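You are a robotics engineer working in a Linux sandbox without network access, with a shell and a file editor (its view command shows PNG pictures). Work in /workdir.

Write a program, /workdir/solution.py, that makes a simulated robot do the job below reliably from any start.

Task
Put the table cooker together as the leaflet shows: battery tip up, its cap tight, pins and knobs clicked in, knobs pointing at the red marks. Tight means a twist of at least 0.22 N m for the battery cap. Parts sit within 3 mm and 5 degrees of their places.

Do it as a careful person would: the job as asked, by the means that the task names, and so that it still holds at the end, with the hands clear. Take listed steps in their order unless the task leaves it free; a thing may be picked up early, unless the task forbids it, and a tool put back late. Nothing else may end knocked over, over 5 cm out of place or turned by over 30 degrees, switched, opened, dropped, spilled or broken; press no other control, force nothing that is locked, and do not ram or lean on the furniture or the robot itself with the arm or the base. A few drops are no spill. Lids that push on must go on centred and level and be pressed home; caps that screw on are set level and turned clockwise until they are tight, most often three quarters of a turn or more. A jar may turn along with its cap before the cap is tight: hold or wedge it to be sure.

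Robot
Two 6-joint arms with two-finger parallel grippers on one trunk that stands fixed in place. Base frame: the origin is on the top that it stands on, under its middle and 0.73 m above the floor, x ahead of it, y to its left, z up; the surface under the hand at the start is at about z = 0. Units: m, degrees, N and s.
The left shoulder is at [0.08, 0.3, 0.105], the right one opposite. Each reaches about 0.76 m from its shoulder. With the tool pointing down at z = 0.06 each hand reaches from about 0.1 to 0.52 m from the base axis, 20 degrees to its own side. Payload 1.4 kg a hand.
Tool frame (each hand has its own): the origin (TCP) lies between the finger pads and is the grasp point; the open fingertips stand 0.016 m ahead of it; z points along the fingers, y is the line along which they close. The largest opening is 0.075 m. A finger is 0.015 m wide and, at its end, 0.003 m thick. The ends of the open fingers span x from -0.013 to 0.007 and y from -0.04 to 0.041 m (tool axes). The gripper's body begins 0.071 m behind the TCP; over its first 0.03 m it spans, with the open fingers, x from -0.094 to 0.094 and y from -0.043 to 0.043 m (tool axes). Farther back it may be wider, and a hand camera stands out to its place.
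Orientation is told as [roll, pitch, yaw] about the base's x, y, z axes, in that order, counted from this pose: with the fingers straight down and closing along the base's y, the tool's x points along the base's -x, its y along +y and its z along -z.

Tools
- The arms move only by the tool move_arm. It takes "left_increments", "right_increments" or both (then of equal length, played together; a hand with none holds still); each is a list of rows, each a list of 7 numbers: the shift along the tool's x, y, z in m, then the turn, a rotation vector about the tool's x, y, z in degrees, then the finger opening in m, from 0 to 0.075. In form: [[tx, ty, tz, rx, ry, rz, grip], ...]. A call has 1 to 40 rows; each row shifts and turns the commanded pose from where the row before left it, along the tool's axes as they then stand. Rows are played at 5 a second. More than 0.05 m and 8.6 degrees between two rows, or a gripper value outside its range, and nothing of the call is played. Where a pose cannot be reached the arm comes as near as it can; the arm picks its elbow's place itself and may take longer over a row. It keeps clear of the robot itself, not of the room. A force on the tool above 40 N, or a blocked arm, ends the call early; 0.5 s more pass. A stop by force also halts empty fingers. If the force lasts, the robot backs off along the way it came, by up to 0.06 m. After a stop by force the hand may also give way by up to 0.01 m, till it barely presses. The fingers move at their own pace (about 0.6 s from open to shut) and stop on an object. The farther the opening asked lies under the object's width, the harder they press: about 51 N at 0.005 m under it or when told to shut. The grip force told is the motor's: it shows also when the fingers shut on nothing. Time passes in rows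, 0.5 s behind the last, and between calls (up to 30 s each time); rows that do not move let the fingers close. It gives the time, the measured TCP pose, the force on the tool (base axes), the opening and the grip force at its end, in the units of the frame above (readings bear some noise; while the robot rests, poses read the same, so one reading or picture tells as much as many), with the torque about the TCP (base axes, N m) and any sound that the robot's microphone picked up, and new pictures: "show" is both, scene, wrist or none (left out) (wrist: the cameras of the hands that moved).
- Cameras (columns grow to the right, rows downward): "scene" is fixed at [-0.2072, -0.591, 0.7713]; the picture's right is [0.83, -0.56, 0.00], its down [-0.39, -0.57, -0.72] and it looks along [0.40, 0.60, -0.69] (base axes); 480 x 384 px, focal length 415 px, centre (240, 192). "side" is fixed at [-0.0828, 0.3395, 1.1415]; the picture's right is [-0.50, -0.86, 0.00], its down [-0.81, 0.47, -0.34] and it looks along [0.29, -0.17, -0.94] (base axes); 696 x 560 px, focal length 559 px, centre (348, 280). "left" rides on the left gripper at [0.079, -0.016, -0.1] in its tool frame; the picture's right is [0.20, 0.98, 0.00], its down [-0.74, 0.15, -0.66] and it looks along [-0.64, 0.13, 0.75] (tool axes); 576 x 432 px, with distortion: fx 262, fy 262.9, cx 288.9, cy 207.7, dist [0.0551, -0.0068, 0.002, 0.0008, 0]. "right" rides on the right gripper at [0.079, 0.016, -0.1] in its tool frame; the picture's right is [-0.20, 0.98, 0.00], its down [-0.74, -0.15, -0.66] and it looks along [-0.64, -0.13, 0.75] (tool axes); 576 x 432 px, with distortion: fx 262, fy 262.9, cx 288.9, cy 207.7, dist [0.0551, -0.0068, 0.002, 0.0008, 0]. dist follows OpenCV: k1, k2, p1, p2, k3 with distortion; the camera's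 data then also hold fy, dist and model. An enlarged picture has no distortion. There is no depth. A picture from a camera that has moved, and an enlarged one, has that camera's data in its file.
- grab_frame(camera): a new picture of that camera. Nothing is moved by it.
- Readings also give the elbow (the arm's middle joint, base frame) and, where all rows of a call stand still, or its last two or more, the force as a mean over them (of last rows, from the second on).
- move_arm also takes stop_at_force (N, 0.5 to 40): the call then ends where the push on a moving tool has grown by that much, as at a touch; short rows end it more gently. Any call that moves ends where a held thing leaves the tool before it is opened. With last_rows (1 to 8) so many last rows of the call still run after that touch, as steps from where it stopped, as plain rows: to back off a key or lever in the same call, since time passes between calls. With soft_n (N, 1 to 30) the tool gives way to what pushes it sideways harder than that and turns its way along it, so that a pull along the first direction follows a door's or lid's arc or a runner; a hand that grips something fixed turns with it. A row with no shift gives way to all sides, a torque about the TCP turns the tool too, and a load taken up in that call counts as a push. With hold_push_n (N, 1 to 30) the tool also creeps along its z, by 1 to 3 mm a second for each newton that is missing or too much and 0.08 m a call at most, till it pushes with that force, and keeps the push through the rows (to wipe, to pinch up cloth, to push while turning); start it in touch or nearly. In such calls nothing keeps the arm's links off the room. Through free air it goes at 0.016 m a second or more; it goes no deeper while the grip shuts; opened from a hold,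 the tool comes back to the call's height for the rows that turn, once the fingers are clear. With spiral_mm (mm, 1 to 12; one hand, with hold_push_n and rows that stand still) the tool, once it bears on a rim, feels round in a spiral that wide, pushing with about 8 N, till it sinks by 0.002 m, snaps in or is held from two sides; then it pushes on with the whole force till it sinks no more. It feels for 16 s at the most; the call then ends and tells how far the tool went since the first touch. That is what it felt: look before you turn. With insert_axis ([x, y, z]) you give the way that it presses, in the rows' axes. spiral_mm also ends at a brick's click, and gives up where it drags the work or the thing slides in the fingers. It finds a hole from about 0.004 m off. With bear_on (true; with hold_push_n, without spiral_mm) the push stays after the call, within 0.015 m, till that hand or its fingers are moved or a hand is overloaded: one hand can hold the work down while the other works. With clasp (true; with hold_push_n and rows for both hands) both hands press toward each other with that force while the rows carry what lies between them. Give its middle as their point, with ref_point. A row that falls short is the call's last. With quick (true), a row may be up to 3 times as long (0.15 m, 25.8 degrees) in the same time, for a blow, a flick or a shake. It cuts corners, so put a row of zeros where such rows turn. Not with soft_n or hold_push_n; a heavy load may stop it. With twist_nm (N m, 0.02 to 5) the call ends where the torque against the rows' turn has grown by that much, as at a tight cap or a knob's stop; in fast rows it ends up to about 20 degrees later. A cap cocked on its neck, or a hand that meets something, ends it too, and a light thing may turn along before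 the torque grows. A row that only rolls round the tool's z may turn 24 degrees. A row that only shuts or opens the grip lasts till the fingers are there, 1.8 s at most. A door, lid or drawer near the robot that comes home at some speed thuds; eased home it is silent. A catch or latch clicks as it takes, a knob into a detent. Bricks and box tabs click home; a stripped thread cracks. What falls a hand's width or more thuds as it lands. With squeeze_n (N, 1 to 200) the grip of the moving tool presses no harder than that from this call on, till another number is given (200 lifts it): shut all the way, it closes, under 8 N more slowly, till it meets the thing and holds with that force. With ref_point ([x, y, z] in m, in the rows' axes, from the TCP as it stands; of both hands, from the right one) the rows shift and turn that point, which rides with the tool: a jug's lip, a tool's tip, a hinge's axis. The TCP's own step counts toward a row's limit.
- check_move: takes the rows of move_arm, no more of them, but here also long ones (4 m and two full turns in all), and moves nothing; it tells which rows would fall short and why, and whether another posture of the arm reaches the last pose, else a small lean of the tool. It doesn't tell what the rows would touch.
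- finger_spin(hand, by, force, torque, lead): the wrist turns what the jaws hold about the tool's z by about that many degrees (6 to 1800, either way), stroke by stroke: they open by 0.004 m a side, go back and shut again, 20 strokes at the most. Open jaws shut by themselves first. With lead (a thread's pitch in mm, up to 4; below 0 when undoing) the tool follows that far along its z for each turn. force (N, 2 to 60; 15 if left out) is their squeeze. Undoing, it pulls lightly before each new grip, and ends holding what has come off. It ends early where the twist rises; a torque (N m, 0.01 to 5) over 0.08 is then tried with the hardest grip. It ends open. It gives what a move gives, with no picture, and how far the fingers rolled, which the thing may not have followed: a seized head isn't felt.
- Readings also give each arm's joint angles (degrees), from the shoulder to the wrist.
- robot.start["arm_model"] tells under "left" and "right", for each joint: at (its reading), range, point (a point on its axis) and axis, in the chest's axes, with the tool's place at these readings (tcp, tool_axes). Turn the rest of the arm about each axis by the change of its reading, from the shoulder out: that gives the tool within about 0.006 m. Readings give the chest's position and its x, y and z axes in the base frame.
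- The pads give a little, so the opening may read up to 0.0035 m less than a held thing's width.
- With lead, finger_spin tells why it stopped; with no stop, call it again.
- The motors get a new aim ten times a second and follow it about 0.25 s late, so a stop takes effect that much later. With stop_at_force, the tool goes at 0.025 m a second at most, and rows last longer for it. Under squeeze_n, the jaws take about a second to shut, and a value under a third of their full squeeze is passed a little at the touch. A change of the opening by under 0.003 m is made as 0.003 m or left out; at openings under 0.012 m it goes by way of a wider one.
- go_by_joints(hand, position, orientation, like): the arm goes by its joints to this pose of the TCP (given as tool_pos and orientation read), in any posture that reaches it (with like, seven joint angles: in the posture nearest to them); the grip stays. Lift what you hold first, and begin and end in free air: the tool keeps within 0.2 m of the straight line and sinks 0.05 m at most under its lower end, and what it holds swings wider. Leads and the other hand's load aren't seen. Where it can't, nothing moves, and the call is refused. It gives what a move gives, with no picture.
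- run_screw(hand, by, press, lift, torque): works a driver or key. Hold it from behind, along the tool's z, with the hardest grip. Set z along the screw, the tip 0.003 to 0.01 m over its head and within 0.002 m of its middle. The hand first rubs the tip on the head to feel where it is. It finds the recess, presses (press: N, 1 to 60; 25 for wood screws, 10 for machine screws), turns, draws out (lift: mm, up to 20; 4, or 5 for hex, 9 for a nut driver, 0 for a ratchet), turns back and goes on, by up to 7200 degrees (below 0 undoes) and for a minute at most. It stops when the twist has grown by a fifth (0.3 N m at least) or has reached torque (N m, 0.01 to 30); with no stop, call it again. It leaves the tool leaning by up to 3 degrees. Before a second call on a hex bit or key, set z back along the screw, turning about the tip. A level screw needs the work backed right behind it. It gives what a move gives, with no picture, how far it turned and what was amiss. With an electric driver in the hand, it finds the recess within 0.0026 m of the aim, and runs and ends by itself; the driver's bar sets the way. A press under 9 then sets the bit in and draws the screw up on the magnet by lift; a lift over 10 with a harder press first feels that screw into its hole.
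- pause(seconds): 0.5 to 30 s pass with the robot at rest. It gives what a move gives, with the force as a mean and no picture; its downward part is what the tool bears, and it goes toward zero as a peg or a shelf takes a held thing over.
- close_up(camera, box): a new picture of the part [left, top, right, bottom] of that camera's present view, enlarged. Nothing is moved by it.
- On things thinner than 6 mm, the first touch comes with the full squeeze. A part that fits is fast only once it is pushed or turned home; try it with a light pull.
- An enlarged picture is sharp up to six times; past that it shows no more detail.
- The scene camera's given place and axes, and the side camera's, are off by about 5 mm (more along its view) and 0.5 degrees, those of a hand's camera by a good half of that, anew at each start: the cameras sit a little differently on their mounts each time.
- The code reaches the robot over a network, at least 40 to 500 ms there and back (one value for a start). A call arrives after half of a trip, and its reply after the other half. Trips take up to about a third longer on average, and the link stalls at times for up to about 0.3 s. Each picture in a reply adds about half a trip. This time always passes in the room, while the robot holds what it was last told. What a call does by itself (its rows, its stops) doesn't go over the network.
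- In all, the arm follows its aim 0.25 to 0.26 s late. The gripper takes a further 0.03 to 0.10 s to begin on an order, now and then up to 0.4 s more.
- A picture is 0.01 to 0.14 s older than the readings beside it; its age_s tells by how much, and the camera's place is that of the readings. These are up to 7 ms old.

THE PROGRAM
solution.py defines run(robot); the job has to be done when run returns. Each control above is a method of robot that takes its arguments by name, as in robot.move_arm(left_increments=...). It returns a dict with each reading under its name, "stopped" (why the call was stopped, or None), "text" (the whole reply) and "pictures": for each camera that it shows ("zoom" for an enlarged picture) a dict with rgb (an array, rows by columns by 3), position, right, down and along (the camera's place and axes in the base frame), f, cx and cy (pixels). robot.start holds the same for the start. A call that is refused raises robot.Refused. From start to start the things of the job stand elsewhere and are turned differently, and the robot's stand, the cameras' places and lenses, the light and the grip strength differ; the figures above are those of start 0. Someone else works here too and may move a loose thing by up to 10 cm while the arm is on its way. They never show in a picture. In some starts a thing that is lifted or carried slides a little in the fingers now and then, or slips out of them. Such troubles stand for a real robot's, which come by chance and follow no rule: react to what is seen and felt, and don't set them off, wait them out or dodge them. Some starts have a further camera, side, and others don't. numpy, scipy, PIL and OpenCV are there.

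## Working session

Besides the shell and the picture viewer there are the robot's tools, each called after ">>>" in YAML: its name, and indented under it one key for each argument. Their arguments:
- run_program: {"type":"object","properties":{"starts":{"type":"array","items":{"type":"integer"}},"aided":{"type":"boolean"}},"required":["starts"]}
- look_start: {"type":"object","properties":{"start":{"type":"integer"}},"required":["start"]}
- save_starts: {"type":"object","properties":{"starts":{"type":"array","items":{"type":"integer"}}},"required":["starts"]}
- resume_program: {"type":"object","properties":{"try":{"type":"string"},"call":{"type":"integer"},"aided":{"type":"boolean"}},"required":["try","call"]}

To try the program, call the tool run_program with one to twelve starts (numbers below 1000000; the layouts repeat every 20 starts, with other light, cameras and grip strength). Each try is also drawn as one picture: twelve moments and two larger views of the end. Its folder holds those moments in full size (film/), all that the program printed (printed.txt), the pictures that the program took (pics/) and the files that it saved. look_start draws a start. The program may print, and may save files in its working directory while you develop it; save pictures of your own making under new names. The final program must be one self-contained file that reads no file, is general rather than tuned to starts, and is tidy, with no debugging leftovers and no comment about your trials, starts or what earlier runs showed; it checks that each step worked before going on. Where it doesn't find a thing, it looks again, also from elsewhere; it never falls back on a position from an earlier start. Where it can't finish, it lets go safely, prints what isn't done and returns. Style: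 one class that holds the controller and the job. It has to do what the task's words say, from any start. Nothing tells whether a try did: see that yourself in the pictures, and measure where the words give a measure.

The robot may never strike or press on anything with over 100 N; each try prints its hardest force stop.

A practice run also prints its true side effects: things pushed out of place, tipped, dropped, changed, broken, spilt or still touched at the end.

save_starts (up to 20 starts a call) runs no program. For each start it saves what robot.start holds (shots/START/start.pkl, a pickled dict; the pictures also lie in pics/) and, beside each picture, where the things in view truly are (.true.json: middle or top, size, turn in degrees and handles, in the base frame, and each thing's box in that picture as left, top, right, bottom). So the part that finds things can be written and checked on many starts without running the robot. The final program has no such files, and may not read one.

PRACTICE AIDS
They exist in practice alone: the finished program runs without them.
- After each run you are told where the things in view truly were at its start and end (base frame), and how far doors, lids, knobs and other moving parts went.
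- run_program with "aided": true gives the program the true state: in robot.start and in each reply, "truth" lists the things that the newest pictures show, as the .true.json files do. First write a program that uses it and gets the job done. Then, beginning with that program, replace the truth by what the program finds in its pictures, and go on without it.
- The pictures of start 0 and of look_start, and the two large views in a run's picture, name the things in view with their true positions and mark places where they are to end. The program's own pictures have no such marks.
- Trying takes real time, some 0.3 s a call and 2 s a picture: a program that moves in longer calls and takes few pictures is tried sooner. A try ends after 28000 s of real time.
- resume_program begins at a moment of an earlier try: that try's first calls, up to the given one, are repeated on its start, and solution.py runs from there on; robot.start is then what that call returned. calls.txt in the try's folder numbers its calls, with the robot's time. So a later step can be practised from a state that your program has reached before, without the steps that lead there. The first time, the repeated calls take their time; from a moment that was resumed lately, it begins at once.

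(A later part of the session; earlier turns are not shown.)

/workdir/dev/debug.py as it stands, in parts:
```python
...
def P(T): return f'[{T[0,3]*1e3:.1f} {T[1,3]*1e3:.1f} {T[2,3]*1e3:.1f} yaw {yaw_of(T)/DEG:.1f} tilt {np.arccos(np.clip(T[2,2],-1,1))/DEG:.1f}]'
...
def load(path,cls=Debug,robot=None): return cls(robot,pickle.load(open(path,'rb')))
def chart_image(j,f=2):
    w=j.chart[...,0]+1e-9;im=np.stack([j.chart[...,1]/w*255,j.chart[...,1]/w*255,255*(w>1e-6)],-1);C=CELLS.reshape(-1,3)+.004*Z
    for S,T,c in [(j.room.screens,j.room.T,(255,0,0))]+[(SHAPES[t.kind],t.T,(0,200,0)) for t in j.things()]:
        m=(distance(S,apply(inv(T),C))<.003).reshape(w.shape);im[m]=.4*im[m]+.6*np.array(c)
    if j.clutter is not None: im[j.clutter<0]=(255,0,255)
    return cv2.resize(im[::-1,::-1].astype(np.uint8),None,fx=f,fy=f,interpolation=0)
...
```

View /tmp/a.png

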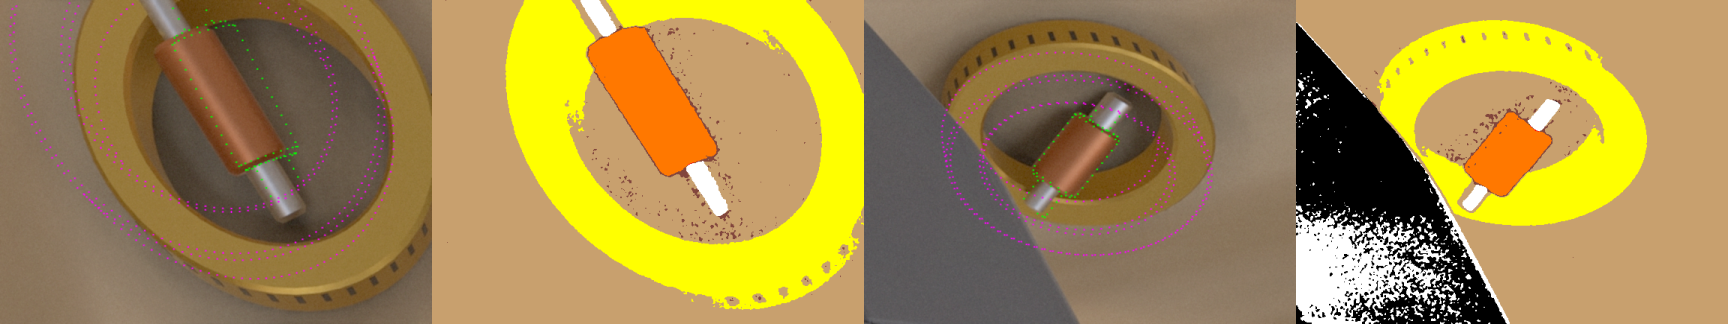

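```bash
cd /workdir/dev; grep -E "FOUND batt|PLAN batt" ../runs/019_start62/log.txt | head -3 | cut -c1-150; python lg.py 019_start62 285 299 -v | head; python lg.py 019_start62 336 389 -v | grep -E "grip|STOP"; python lg.py 019_start66 379 406 -v | cut -c1-150; python - <<'EOF'
from debug import *
from show import sheet
os.chdir('/tmp')
I=[]
for s in(66,62,61):
    j=load(f'/workdir/runs/019_start{s}/ck_survey.pkl');I.append(chart_image(j,2));print(P(j.room.T),[ (s.low.round(2),s.high.round(2)) for s in j.room.screens[2:]])
cv2.imwrite('/tmp/a.png',np.hstack(I)[:,:,::-1])
EOF
```

```text
 216 FOUND battery[476.5 -83.6 0.0 yaw 0.0 tilt 0.0]
 285   PLAN battery  left final=True c3.3 t30 [476.5 -83.6 0.0 yaw -40.0 tilt 0.0] -> [392.5 219.9 14.5 yaw -70.4 tilt 0.0] cpu 0
 298   PLAN battery  left final=True c2.3 t30 [396.3 -91.3 0.0 yaw 0.0 tilt 0.0] -> [392.5 219.9 14.5 yaw -70.4 tilt 0.0] cpu 0
285 SEATED collar v285 score 0.81 [0.4 0.7 -0.9 0.3 -0.5 0. ]
285 > fit_part battery[476.5 -83.6 0.0 yaw 0.0 tilt 0.0] 
285 PLAN battery left final=True c3.3 t30 [476.5 -83.6 0.0 yaw -40.0 tilt 0.0] -> [392.5 219.9 14.5 yaw -70.4 tilt 0.0]
285 > approach 
289 match battery v289 merit 0.11 score 0.15
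289 < pick False
289 > search arr(200, 304) (battery) 
298 match battery v298 merit 0.72 score 0.80
298 match crown v298 merit 0.16 score 0.26
298 PLAN battery left final=True c2.3 t30 [396.3 -91.3 0.0 yaw 0.0 tilt 0.0] -> [392.5 219.9 14.5 yaw -70.4 tilt 0.0]
346 grip 0.0 38.9 50.9
348 grip 50.9 50.8 0.1
358 grip 0.0 38.9 50.7
360 grip 50.9 50.8 0.1
371 grip 0.0 38.2 51.1
373 grip 50.2 50.0 0.0
385 grip 0.0 29.9 50.5
386 STOPPED stopped in row 6 (left hand): the held thing left the tool; the commanded pose is now the measured one
388 grip 12.0 11.9 0.0
379 SEATED cap v379 score 0.78 [0.4 0.1 -3.6 -0.4 0.5 0. ]
379 PLAN cap left final=True c0.2 t10 [376.0 216.6 58.4 yaw 25.5 tilt 0.6] -> [375.5 216.5 62.0 yaw -4.5 tilt 0.0]
379 > approach 
383 match cap v383 merit 0.77 score 0.79
383 < sight_part [363.6 209.3 57.8 yaw -4.5 tilt 0.8]
383 < pick False
383 PLAN cap left final=True c0.4 t10 [363.6 209.3 56.0 yaw 35.5 tilt 0.0] -> [375.5 216.5 62.0 yaw -4.5 tilt 0.0]
383 > approach 
387 match cap v387 merit 0.79 score 0.79
387 < sight_part [363.1 208.1 57.7 yaw -4.5 tilt 0.6]
389 settle x2 [-1. 1.2 3. -0.2 0.3 -0.8]
390 settle x1 [0.3 0.6 1.8 -0.2 0. -0.2]
391 match cap v391 merit 0.77 score 0.77
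391 < sight_part [363.1 208.6 57.8 yaw -4.5 tilt 0.6]
393 settle x2 [0.4 0.3 -0.7 0. 0.1 0. ]
393 < approach [363.1 208.6 57.8 yaw -4.5 tilt 0.6]
394 grip 0.0 44.6 59.2
396 match cap v396 merit 0.81 score 0.82
396 load change [0.3 -0. 0.3 -1.1 -1.5 -0. ] vs plan (tool) [0.1 -0. -0.9] opening 44.9
396 < pick True
400 match cap v400 merit 0.53 score 0.57
400 match cap v400 merit 0.52 score 0.57
400 load change [-0.5 1.4 -12.2 4.5 -4.7 -0.1] vs plan (tool) [2.4 1.1 11. ] opening 43.5
400 PLAN held final=True c0.4 [375.5 216.5 62.0 yaw 55.5 tilt 0.0]
403 STOPPED stopped in row 7 (left hand): the held thing left the tool; the commanded pose is now the measured one
403 ! put: RuntimeError('the left arm was held up: stopped in row 7 (left hand): the held thing left the tool; the commanded pose is now the measured 
403 ! advance: RuntimeError('the left arm was held up: stopped in row 7 (left hand): the held thing left the tool; the commanded pose is now the measu
403 > recover 
405 grip 12.0 12.0 0.0
406 > search arr(200, 304) (cap) 

[754.0 755.5 0.0 yaw -1.5 tilt 0.0] [(array([-0.21, -0.6 ,  0.  ]), array([-0.04, -0.18,  0.26])), (array([-0.21, -2.  ,  0.  ]), array([-0.04, -1.17,  0.26]))]
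[727.6 773.2 0.0 yaw 0.2 tilt 0.0] [(array([-0.2, -0.6,  0. ]), array([-0.03, -0.18,  0.26])), (array([-0.2, -2. ,  0. ]), array([-0.03, -1.19,  0.26]))]
[627.1 672.7 0.0 yaw 0.2 tilt 0.0] [(array([-0.2 , -0.59,  0.  ]), array([-0.03, -0.17,  0.26])), (array([-0.2, -2. ,  0. ]), array([-0.03, -1.17,  0.26]))]
```

View /tmp/a.png

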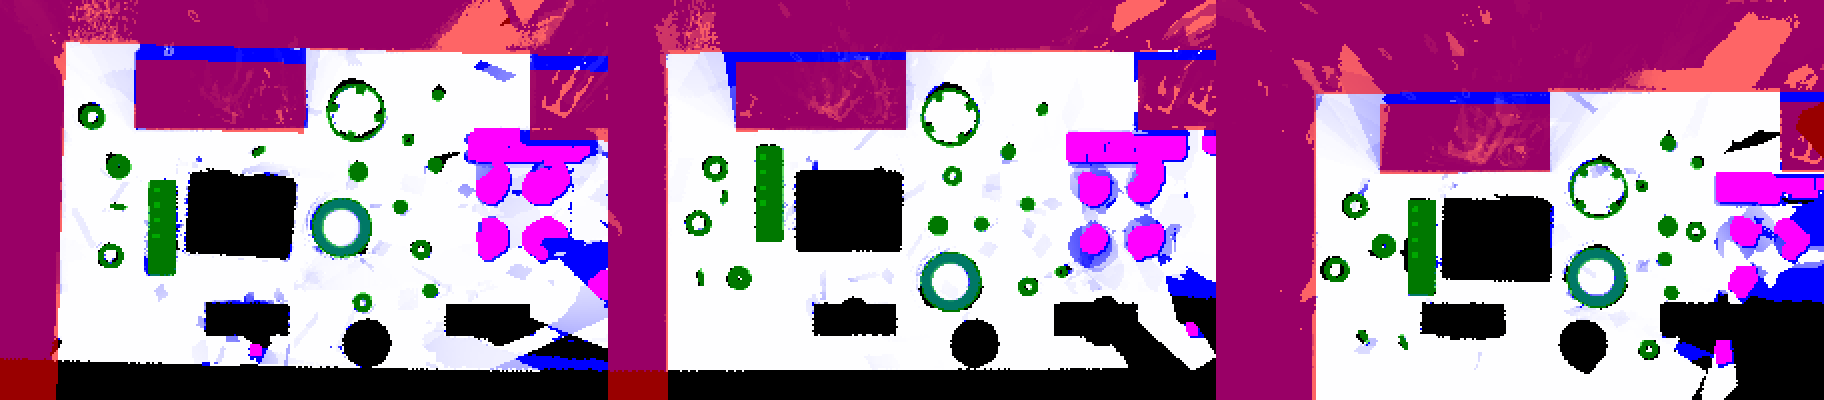

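```bash
cd /workdir; cat solution.py; ls dev dev/src; wc -l dev/src/*
```

```text
import sys;sys.path.insert(0,'/workdir/dev')
from probe import run
dev:
V16.pkl
__pycache__
build.py
cal1.py
cal2.py
cal3.py
cal4.py
cal5.py
cfg.json
debug.py
dev_run.py
ease_an.py
ed.py
ex.py
exper.py
f1.py
f2.py
f3.py
f4.py
f5.py
f6.py
f7.py
geo.py
job.py
kin.py
lg.py
m_cooker.py
m_parts.py
ovl.py
ovs.py
pl.py
pl2.py
probe.py
probe_an.py
probe_fit.py
probe_fit2.py
probe_fit3.py
probe_fit4.py
probe_fit5.py
probe_fit6.py
raw.py
refine.py
selfan.py
shape.py
show.py
src
stats.py
sur.py
sv.py
truth.py

dev/src:
1_base.py
2_solids.py
3_shapes.py
4_vision.py
5_colour.py
6_class.py
7_survey.py
8_search.py
9a_plan.py
9b_handle.py
   164 dev/src/1_base.py
   208 dev/src/2_solids.py
   275 dev/src/3_shapes.py
   144 dev/src/4_vision.py
   129 dev/src/5_colour.py
   368 dev/src/6_class.py
   171 dev/src/7_survey.py
   176 dev/src/8_search.py
   175 dev/src/9a_plan.py
   344 dev/src/9b_handle.py
  2154 total
```

```bash
cd /workdir/dev; cat src/1_base.py; cat src/3_shapes.py
```

```text
"""Put the table cooker together as its leaflet shows.

The hand cameras find the things by colour and measure them by fitting their
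edges. Views of the cooker calibrate both arms. Each part is then fetched with
a planned grasp, lined up over its seat, eased in and checked in a picture.
Lengths are in metres and angles in radians; shapes are drawn in millimetres.
"""
import re
from contextlib import suppress
from itertools import product
from types import SimpleNamespace as Record

import cv2
import numpy as np
from scipy.optimize import least_squares
from scipy.sparse.csgraph import dijkstra
from scipy.spatial import ConvexHull, cKDTree
from scipy.spatial.transform import Rotation

MM, DEG = 1e-3, np.pi / 180
X, Y, Z = np.eye(3)
norm, inv = np.linalg.norm, np.linalg.inv


# ---------------------------------------------------------------- poses

def pose(R=np.eye(3), p=(0, 0, 0)):
    p = np.asarray(p, float)
    T = np.zeros(np.broadcast_shapes(R.shape[:-2], p.shape[:-1]) + (4, 4))
    T[..., :3, :3], T[..., :3, 3], T[..., 3, 3] = R, p, 1
    return T


def shift(x=0, y=0, z=0):
    return pose(p=np.stack(np.broadcast_arrays(x, y, z), -1))


def turn(axis, angle):
    """Rotation about the x, y or z axis (0, 1, 2), as a pose."""
    T = pose(p=np.zeros(np.shape(angle) + (3,)))
    i, j = (axis + 1) % 3, (axis + 2) % 3
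    T[..., i, i] = T[..., j, j] = np.cos(angle)
    T[..., j, i], T[..., i, j] = np.sin(angle), -np.sin(angle)
    return T


def apply(T, points):
    return np.asarray(points) @ np.swapaxes(T[..., :3, :3], -1, -2) + (
        T[:3, 3] if T.ndim == 2 else T[..., None, :3, 3])


def nudge(T, step):
    """T moved by a shift and a rotation vector in its own axes."""
    return T @ pose(Rotation.from_rotvec(step[..., 3:]).as_matrix(), step[..., :3])


def offset(A, B):
    """The nudge that takes A to B."""
    D = inv(A) @ B
    return np.concatenate([D[..., :3, 3], Rotation.from_matrix(D[..., :3, :3]).as_rotvec()], -1)


def swing(a, b):
    """The shortest rotation that takes direction a to direction b."""
    axis = np.cross(a, b)
    angle = np.arctan2(norm(axis), a @ b)
    return pose(Rotation.from_rotvec(axis / (norm(axis) + 1e-12) * angle).as_matrix())


def yaw_of(T):
    return np.arctan2(T[1, 0], T[0, 0])


def upright(T, z=0):
    return shift(T[0, 3], T[1, 3], z) @ turn(2, yaw_of(T))


def raised(tools, height):
    """Tool poses drawn back by a height, as nearly upward as the plane of the fingers allows."""
    up = Z - tools[..., 2:3, 1] * tools[..., :3, 1]
    return pose(p=up * np.asarray(height)[..., None] / norm(up, axis=-1, keepdims=True)) @ tools


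def carry_over(T):
    """Matrix that expresses a small nudge of a frame in the frame T inside it."""
    R, p = T[:3, :3], T[:3, 3]
    return np.block([[R.T, R.T @ np.cross(np.eye(3), p).T], [np.zeros((3, 3)), R.T]])


def spread(shifts, turns, frame=np.eye(4)):
    """Covariance of a pose that is uncertain by so many mm and degrees in the given frame."""
    sigma = np.r_[np.ones(3) * shifts * MM, np.ones(3) * turns * DEG]
    A = carry_over(inv(frame)) * sigma
    return A @ A.T


# ---------------------------------------------------------------- the arms

SHOULDER = {'left': shift(.06, .3, .105), 'right': shift(.06, -.3, .105)}
UPPER_ARM, FOREARM, WRIST_LINK, ELBOW_BEND = .264, .2522, .074, 13.76 * DEG
WRIST_IN_TOOL = np.array([-.044, 0, -.1663])
DOWN = turn(1, np.pi)
JOINT_MIN = np.radians([-148, -88, 2, -88, -88, -118])
JOINT_MAX = np.radians([148, 118, 175, 88, 88, 118])
STIFFNESS = np.array([80, 80, 80, 10, 10, 10.])
OPEN = .075


def links(root, q):
    """Frames of the turret, upper arm, forearm, wrist and tool."""
    q0, q1, q2, q3, q4, q5 = np.moveaxis(q, -1, 0)
    turret = root @ turn(2, q0)
    upper = turret @ shift(.02) @ turn(1, q1 - np.pi / 2)
    fore = upper @ shift(UPPER_ARM) @ turn(1, q2 - ELBOW_BEND)
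    wrist = fore @ shift(FOREARM) @ turn(1, q3 + ELBOW_BEND - np.pi / 2) @ shift(z=-WRIST_LINK)
    tool = wrist @ turn(0, -q4) @ turn(2, -q5) @ DOWN @ pose(p=-WRIST_IN_TOOL)
    return turret, upper, fore, wrist, tool


def forward(root, q):
    return links(root, q)[-1]


def inverse(root, T):
    """Joint angles for tool poses, and how far they stay inside their limits."""
    T = inv(root) @ T
    wrist = T[..., :3, 3] + T[..., :3, :3] @ WRIST_IN_TOOL
    q0 = np.arctan2(wrist[..., 1], wrist[..., 0])
    M = turn(2, -q0) @ T @ DOWN
    pitch = np.arctan2(M[..., 0, 2], M[..., 2, 2])
    q4 = np.arcsin(np.clip(M[..., 1, 2], -1, 1))
    q5 = -np.arctan2(M[..., 1, 0], M[..., 1, 1])
    radius = norm(wrist[..., :2], axis=-1)
    r, z = radius - .02 + WRIST_LINK * np.sin(pitch), wrist[..., 2] + WRIST_LINK * np.cos(pitch)
    cosine = (r * r + z * z - UPPER_ARM ** 2 - FOREARM ** 2) / (2 * UPPER_ARM * FOREARM)
    bend = np.arccos(np.clip(cosine, -1, 1))
    q1 = np.pi / 2 - np.arctan2(z, r) - np.arctan2(FOREARM * np.sin(bend),
                                                   UPPER_ARM + FOREARM * np.cos(bend))
    q2 = bend + ELBOW_BEND
    q = np.stack([q0, q1, q2, pitch + np.pi - q1 - q2, q4, q5], -1)
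    room = np.minimum(q - JOINT_MIN, JOINT_MAX - q).min(-1)
    return q, np.minimum.reduce([room, bend - .3, 10 * (radius - .06)])


def push_lead(root, q, point):
    """How far the joints must be led beyond postures for a point of the tool to push down with one newton."""
    heights = apply(forward(root, q[..., None, :] + 1e-6 * np.eye(7, 6)), point[None])[..., 0, 2]
    return (heights[..., 6:] - heights[..., :6]) / 1e-6 / STIFFNESS


def shake(sizes):
    """Rows of a quick to and fro in all joints, in dead bands, that end on a zero."""
    return (sizes * np.resize([0, 1, 0, -1], len(sizes))[::-1])[:, None] * [1.3, 1, -1, 1, 1, 1]


def dead_band(q):
    """How far friction lets each joint trail its command; it grows with the load."""
    turret, upper, fore, wrist, _ = links(np.eye(4), q)
    shoulder, elbow, hand = [(link - turret)[:3, 3] @ turret[:3, 0] for link in (upper, fore, wrist)]
    at_elbow = 21 * (hand - elbow)
    at_shoulder = at_elbow + 31 * (elbow - shoulder)
    return np.radians([.3, .17 + .13 * abs(at_shoulder), .17 + .13 * abs(at_elbow), .75, .8, .7])


# ---------------------------------------------------------------- the things

TOP = 56
COPPER_SOCKET, WHITE_SOCKET = (-26, 26), (-26, -26)
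NECK, TIMER, GAS = (66.1, -137), (-4, -137), (-62, -137)
LEDGES = [(-76, -96), (-35, -105), (30, -105), (76, -92), (-33, -155), (30, -153), (-77, 70), (77, 70)]


def cooker_shape():
    """Origin on the table under the burner, x toward the gas inlet."""
    solids = [block(slab((-100, 100), (-177, 93), (8, TOP), 14, 1.5), 'light'),
              turned(tube(0, 46, TOP, TOP + 5, 1.55), 'light'),
              turned(tube(0, 6.9, TOP + 5, TOP + 30.8, 1.2), 'brass'),
              turned(tube(17.1, 19.45, TOP, TOP + 9.2, .45), 'dark', NECK)]
    for at, colour in ((COPPER_SOCKET, 'copper'), (WHITE_SOCKET, 'light')):
        solids.append(turned(tube(3.05, 6.95, TOP + 5, TOP + 15, .8, .85), colour, at))
    for x, y in (TIMER, GAS):
        solids += [turned(tube(0, 11, TOP, TOP + 4, 1), 'light', (x, y)),
                   turned(tube(0, 3.9, TOP + 4, TOP + 21.9, .8), 'brass', (x, y)),
                   patch([(x + 23.1, y), (x + 29.1, y - 4.8), (x + 29.1, y + 4.8)], TOP, 'red')]
    return solids


def guard_shape():
    solids = [turned(tube(66.4, 70.5, 0, 22), 'dark')]
    for T in turn(2, np.arange(4) * np.pi / 2):
        slot = apply(T, box((53.6, 64.2), (-3.3, 3.3), (0, 0)))
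        solids += [block(apply(T, box((50, 66.9), (-7.5, 7.5), (0, 22))), 'dark'),
                   patch(slot[:, :2], 22, 'dark')]
    return solids


def rest_shape():
    """Origin under the tenon, x along the arm."""
    side = plate([(-7.7, 15.2), (10.7, 15.2), (10.5, 42.5), (30.2, 48.9), (30.2, 56), (-4.4, 56), (-9.4, 51)], 3, .8)
    leg, arm = [block(np.vstack(side[i]), 'dark') for i in ([0, 1, 2, 5, 6], [2, 3, 4, 5])]
    return joined(leg, arm) + [block(box((-5, 5), (-3, 3), (0, 15.3)), 'dark')]


def knob_shape(colour):
    """x along the white stripe."""
    return [turned(tube(0, 16, 0, 11.7, .9), colour), turned(tube(0, 15.2, 11.7, 13.7, .5, 0, .5), colour),
            block(box((-14.8, 14.8), (-4.5, 4.5), (11.6, 26.7), 1.45), colour),
            patch(list(product((2.9, 13.65), (-1.4, 1.4))), 26.7, 'light')]


def pin_shape(colour, tip, length):
    return [turned([(0, 0), (2.2, 0), (3, .8), (3, 9), (0, 9)], None),
            turned(tube(0, 5.5, 9, 29.2, .8, 0, .8), colour), turned(tube(0, tip, 29.2, length), None)]


SHAPES = {
    'cooker': cooker_shape(),
    'rack': [block(slab((-154.7, 79.2), (-47.3, 16.5), (0, 18.7), 5.5, .85), 'brown')],
    'drip pan': [turned([(47.15, 0), (73.1, 0), (73.1, 9.6), (79.5, 18), (78.2, 18), (72.4, 9.6),
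                         (72.4, 1.3), (47.15, 1.3)], 'light')],
    'copper pin': pin_shape('copper', 2.4, 36.8),
    'white pin': pin_shape('light', 1, 34.8),
    'burner head': [turned([(7.45, 0), (27, 0), (28, 1), (28, 15), (27, 16), (20, 16), (20, 19.3),
                            (19.3, 20), (17.7, 20), (17, 19.3), (17, 16), (8.45, 16), (7.45, 15)], 'light')],
    'flame ring': [turned(tube(20.3, 28.8, 0, 12, .85, .85, .9), 'brass')],
    'crown': [turned(tube(7.45, 13, 0, 22, .8, .8, .8), 'brass')],
    'ring cover': [turned([(18.5, 5), (28, 5), (29.5, 6.5), (29.5, 10.5), (28, 12), (18.5, 12), (17, 10.5), (17, 6.5)], 'dark'),
                   turned(tube(17, 19.5, 0, 5), 'dark')],
    'crown cover': [turned(tube(0, 14.5, 6, 14, 1.5, 0, 1.5), 'dark'), turned(tube(0, 6.75, 0, 6), 'dark')],
    'wind guard': guard_shape(),
    'pot rest': rest_shape(),
    'battery': [turned(tube(0, 16.65, 0, 42), 'blue'), turned(tube(0, 16.65, 42, 59, .5), 'brass'),
                turned(tube(0, 4.5, 59, 61), None)],
    'cap': [turned(tube(0, 23.05, 0, 18, .9), 'dark')],
    'collar': [turned(tube(11.55, 22, 0, 8, 1.8), 'light', smooth=(2, 3))],
    'black knob': knob_shape('dark'),
    'red knob': knob_shape('red'),
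}
RACK_PITCH = 38 * MM
RACK_SLOTS = shift((np.arange(4) - 1.5) * RACK_PITCH, 0, 4 * MM) @ turn(2, -np.pi / 2)
FULL_RACK = SHAPES['rack'] + [solid for T in RACK_SLOTS for solid in moved(SHAPES['pot rest'], T)]

# The leaflet's steps: each part with its seat on the cooker (x, y, z in mm, and its turn in degrees).
STEPS = [('drip pan', 0, 0, TOP, 0), ('copper pin', *COPPER_SOCKET, 62, 0), ('white pin', *WHITE_SOCKET, 62, 0),
         ('burner head', 0, 0, 61, 0), ('flame ring', 0, 0, 77, 0), ('crown', 0, 0, 77, 0),
         ('ring cover', 0, 0, 84, 0), ('crown cover', 0, 0, 93, 0), ('wind guard', 0, 0, 57.3, 45),
         *[('pot rest', -61.2 * np.cos(a * DEG), -61.2 * np.sin(a * DEG), 64, a) for a in (45, 135, -135, -45)],
         ('battery', *NECK, 14.5, 0), ('cap', *NECK, 62, 0), ('collar', *TIMER, TOP, 0), ('collar', *GAS, TOP, 0),
         ('black knob', *GAS, 64.5, 0), ('red knob', *TIMER, 64.5, 0)]
PINS, KNOBS = ('copper pin', 'white pin'), ('black knob', 'red knob')
LOOSE = ('drip pan', 'wind guard', 'pot rest')
TURN_STEP = {'wind guard': 90, 'pot rest': 360, 'black knob': 360, 'red knob': 360}


def symmetries(kind, T):
    """The poses that leave a part as it is at T."""
    step = TURN_STEP.get(kind, 10)
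    return T @ turn(2, np.arange(0, 360, step) * DEG)


def unturned(kind, T, like):
    """The pose T of a round part, turned about its own axis as little as may be from another pose."""
    return T if kind in TURN_STEP else pose((swing(like[:3, 2], T[:3, 2]) @ like)[:3, :3], T[:3, 3])


def apart(kind, A, B, length, angle):
    """Whether two poses of a part differ by more than a length or an angle."""
    middle = pose(p=middle_of(kind))
    error = offset(A @ middle, unturned(kind, B, A) @ middle)
    return norm(error[:3]) > length or norm(error[3:]) > angle


def overlap(first, second):
    """Whether two things cannot both be where they are said to be."""
    depths = [distance(SHAPES[a.kind], apply(inv(a.T) @ b.T, middle_of(b.kind)[None]))[0]
              for a, b in ((first, second), (second, first))]
    return min(depths) < -MM or first.kind == second.kind and norm((first.T - second.T)[:3, 3]) < .02


def lying_poses(kind):
    """The ways in which a loose part lies on the table."""
    if kind in PINS:
        heading, slope = np.array(list(product(range(0, 360, 20), (0, 22, -22)))).T * DEG
        return (shift(z=5.5 * MM + abs(slope) * .012) @ turn(2, heading) @ turn(1, np.pi / 2 + slope)
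                @ pose(p=-middle_of(kind)))
    return turn(2, np.arange(0, 360 if kind in KNOBS else 90 if kind == 'wind guard' else 1, 15) * DEG)


def look_alikes(kind, T):
    """A pose, and the one end for end if the part looks much the same that way."""
    middle = pose(p=middle_of(kind))
    if kind in KNOBS or kind in PINS and T[2, 2] < .7:
        return [T, T @ middle @ turn(2 if kind in KNOBS else 0, np.pi) @ inv(middle)]
    return [T]


def middle_of(kind):
    return np.mean(bounds(SHAPES[kind]), 0)


def laid_down(kind, T):
    """A measured pose, set right by the table or the cooker's top if the part lies on it."""
    low = apply(T, SKINS[kind][:, :3])[:, 2].min()
    level = 0 if low < 8 * MM else TOP * MM
    if low > level + 8 * MM or abs(low - level) > 3 * MM and level or kind not in PINS and T[2, 2] < np.cos(5 * DEG):
        return T
    if kind not in PINS:
        return upright(T, level)
    middle, heading, slope = apply(T, middle_of(kind)), np.arctan2(T[1, 2], T[0, 2]), -np.arcsin(T[2, 2])
    if abs(slope) < 8 * DEG:
        middle[2], slope = level + 5.5 * MM, 0
    return pose(p=middle) @ turn(2, heading) @ turn(1, np.pi / 2 + slope) @ pose(p=-middle_of(kind))


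# The main colour and the width of each kind of loose part.
LOOKS = {kind: (SHAPES[kind][1 if kind in PINS else 0].colour, np.ptp(bounds(SHAPES[kind]), axis=0)[0])
         for kind, *_ in STEPS if kind != 'pot rest'}

# For each kind: at what heights over its seat it starts to engage and counts as in (mm), and its first push home (N).
FITS = {'drip pan': (15, 4.5, 0), 'copper pin': (9, 10.5, 23), 'white pin': (9, 10.5, 23), 'burner head': (26, 4, 0),
        'flame ring': (4, 2.5, 0), 'crown': (10, 4, 0), 'ring cover': (5, 3, 0), 'crown cover': (6, 3, 0),
        'wind guard': (17, 4.5, 0), 'pot rest': (15.5, 5, 0), 'battery': (51, 8, 0), 'cap': (4, 4.5, 0),
        'collar': (5, 2.5, 0), 'black knob': (13.5, 9, 28), 'red knob': (13.5, 9, 28)}
CAP_TWIST, CAP_TURNS = .3, 4

# For each round kind: the height of the finger tips on it, and its width there (mm).
ROUND_GRIPS = {'burner head': (5, 56), 'flame ring': (2.5, 57.6), 'crown': (14.5, 26), 'ring cover': (6.3, 59),
               'crown cover': (7, 29), 'battery': (51, 33), 'cap': (5, 46), 'collar': (1.3, 44),
               'black knob': (2.5, 32), 'red knob': (2.5, 32)}


def pinch(frame, tilt, width, cost=0., lead=1., gap=9):
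    """A grasp that closes along a frame's y with the finger tips at its origin, tilted camera side down."""
    corner = lead * 3.5 * np.clip(tilt / 30, -1, 1)
    rise = bool(lead) * (6.3 - abs(corner)) * np.sin(abs(tilt) * DEG)
    T = frame @ shift(z=rise * MM) @ DOWN @ turn(1, -tilt * DEG) @ shift((.7 - corner) * MM, 0, -16 * MM)
    return Record(T=T, width=width * MM, opening=min((width + 2 * gap) * MM, OPEN), cost=cost,
                  release=max(width + 7, 12.1) * MM)


def grasps_of(kind):
    """The ways to hold a part, as tool poses in its frame."""
    tilts, flips = (0, 10, -10, 20, -20, 30, -30, 38, 44, 50), turn(2, np.array([0, np.pi]))
    if kind in ROUND_GRIPS:
        (tips, width), best = ROUND_GRIPS[kind], 15 if kind == 'battery' else 0
        return [pinch(R @ shift(z=tips * MM), tilt, width, ((tilt - best) / 25) ** 2) for tilt in tilts
                for R in turn(2, np.arange(0, 360 if kind in KNOBS else 1, 15) * DEG)]
    if kind == 'drip pan':
        flare = shift(0, 74 * MM, 10.8 * MM) @ turn(0, -27 * DEG)
        return [pinch(flare @ R, tilt, 2.5, (tilt / 20) ** 2, gap=7) for tilt in (0, 12, -12) for R in flips]
    if kind == 'wind guard':
        return [pinch(turn(2, a * DEG) @ shift(0, 68.4 * MM, 15.5 * MM) @ R, tilt, 4.3, (tilt / 25) ** 2, gap=3.9)
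                for tilt in tilts for a in (25, 45, 65) for R in flips]
    if kind == 'pot rest':
        return [pinch(shift(2 * MM, 0, 32 * MM) @ R, tilt, 6, (tilt / 40) ** 2, gap=7)
                for tilt in range(-40, 51, 10) for R in flips]
    across = [pinch(shift(np.sign(tilt) * (depth - 6.3 * abs(np.cos(tilt * DEG))) * MM, 0,
                          (19 - 4.5 * np.cos(tilt * DEG)) * MM), tilt, 11, cost, lead=0, gap=gap)
              for depth, gap, cost, sizes in ((4.3, 5, 0, (35, 40, 45, 50, 60, 70, 80, 90, 100, 110, 120, 135)),
                                              (2.5, 3.5, 6, (55, 70, 90, 110)))
              for size in sizes for tilt in (size, -size)]
    length = 2 * middle_of(kind)[2] / MM
    ends = shift(z=length / 2 * MM) @ turn(0, np.pi / 2) @ flips
    return across + [pinch(T @ shift(x * MM, 0, -3.5 * MM), 0, length, 2, gap=6) for x in (-2.5, 2.5) for T in ends]


GRASPS = {kind: grasps_of(kind) for kind in FITS}

# A finger's section at three heights: z, back x, front x, inner face (back, front), thickness.
FINGER = np.array([(16, -7, 5.6, 0, 0, 2.54), (-10.85, -28.3, 6, .4, -.3, 7.1),
                   (-55.5, -72.2, 5.7, 3.9, 2.5, 25.9)])
PALM = block(box((-95, 8), (-45, 45), (-100, -62)))


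def finger_shapes(opening):
    """The two fingers in the tool frame."""
    levels = np.array([[(front, b, z), (front, thick, z), (back, a, z), (back, thick * (1 if z > 0 else .8), z)]
                       for z, back, front, a, b, thick in FINGER]) + Y * opening / 2 / MM
    solids = [block(np.vstack(levels[k:k + 2]) * [1, sign, 1], creases=False) for sign in (1, -1) for k in (0, 1)]
    for s in solids:
        heights = s.edges[:, :2, 2]
        keep_edges(s, (np.ptp(heights, axis=1) > MM) | (heights[:, 0] > 0))
    return solids


def beads(start, end, radius):
    """A row of balls (x, y, z, radius), given in mm."""
    count = int(norm(np.subtract(end, start)) / max(.8 * radius, 3)) + 2
    return np.c_[np.linspace(start, end, count), np.full(count, radius)] * MM


def finger_balls():
    rows = []
    for z in (14.8, 12, 9, 5.5, 2, -2, -7, -13, -20, -28, -37, -47, -57):
        _, back, front, _, inner, outer = [np.interp(-z, -FINGER[:, 0], column) for column in FINGER.T]
        r = (outer - inner) / 2
        rows.append(beads((back + r, inner + r, z), (front - r, inner + r, z), r))
    return np.vstack(rows)


FINGER_BALLS = finger_balls()
LINK_BALLS = [beads((0, 0, -70), (15, 0, 5), 48),
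              beads((70, 0, 0), (264, 0, 0), 44),
              np.vstack([beads((0, 0, 0), (40, 0, 50), 42), beads((70, 0, 42), (252, 0, 0), 38)]),
              np.vstack([beads((0, 0, 50), (0, 0, 0), 38), beads((40, 0, 0), (78, 0, 0), 38)]),
              np.vstack([beads((-44, 0, -170), (-44, 0, -115), 36), beads((-10, 0, -150), (75, 0, -125), 16),
                         beads((86, -14, -108), (86, 14, -108), 22)]
                        + [beads((-80, y, -82), (-8, y, -82), 23) for y in (-27, 0, 27)])]


def hand_balls(opening):
    finger = FINGER_BALLS + [0, opening / 2, 0, 0]
    return np.vstack([finger, finger * [1, -1, 1, 1], LINK_BALLS[-1]])


def skin(solids, step=5 * MM):
    """Balls of no size along the edges of a shape."""
    points = np.vstack([outline(solids, eye, step)[0] for eye in (Z + .01 * X, .01 * X - Z)])
    points = points[np.unique((points / step).round(), axis=0, return_index=True)[1]]
    return np.c_[points, np.zeros(len(points))]


SKINS = {kind: skin(solids) for kind, solids in SHAPES.items()}


def place_balls(T, balls):
    centres = apply(T, balls[:, :3])
    return np.concatenate([centres, np.broadcast_to(balls[:, 3:], centres.shape[:-1] + (1,))], -1)


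def own_gap(frames, hand):
    """For the link frames of postures, the least gap between the hand's balls and the arm's inner links."""
    fingers = 2 * len(FINGER_BALLS)
    outer = place_balls(frames[-1], np.vstack([hand[:fingers:9], hand[fingers:]]))
    inner = np.concatenate([place_balls(T, balls) for T, balls in zip(frames, LINK_BALLS[:3])], 1)[:, :-2]
    gaps = norm(outer[:, :, None, :3] - inner[:, None, :, :3], axis=3) - outer[..., 3:] - inner[:, None, :, 3]
    return gaps.min((1, 2))
```

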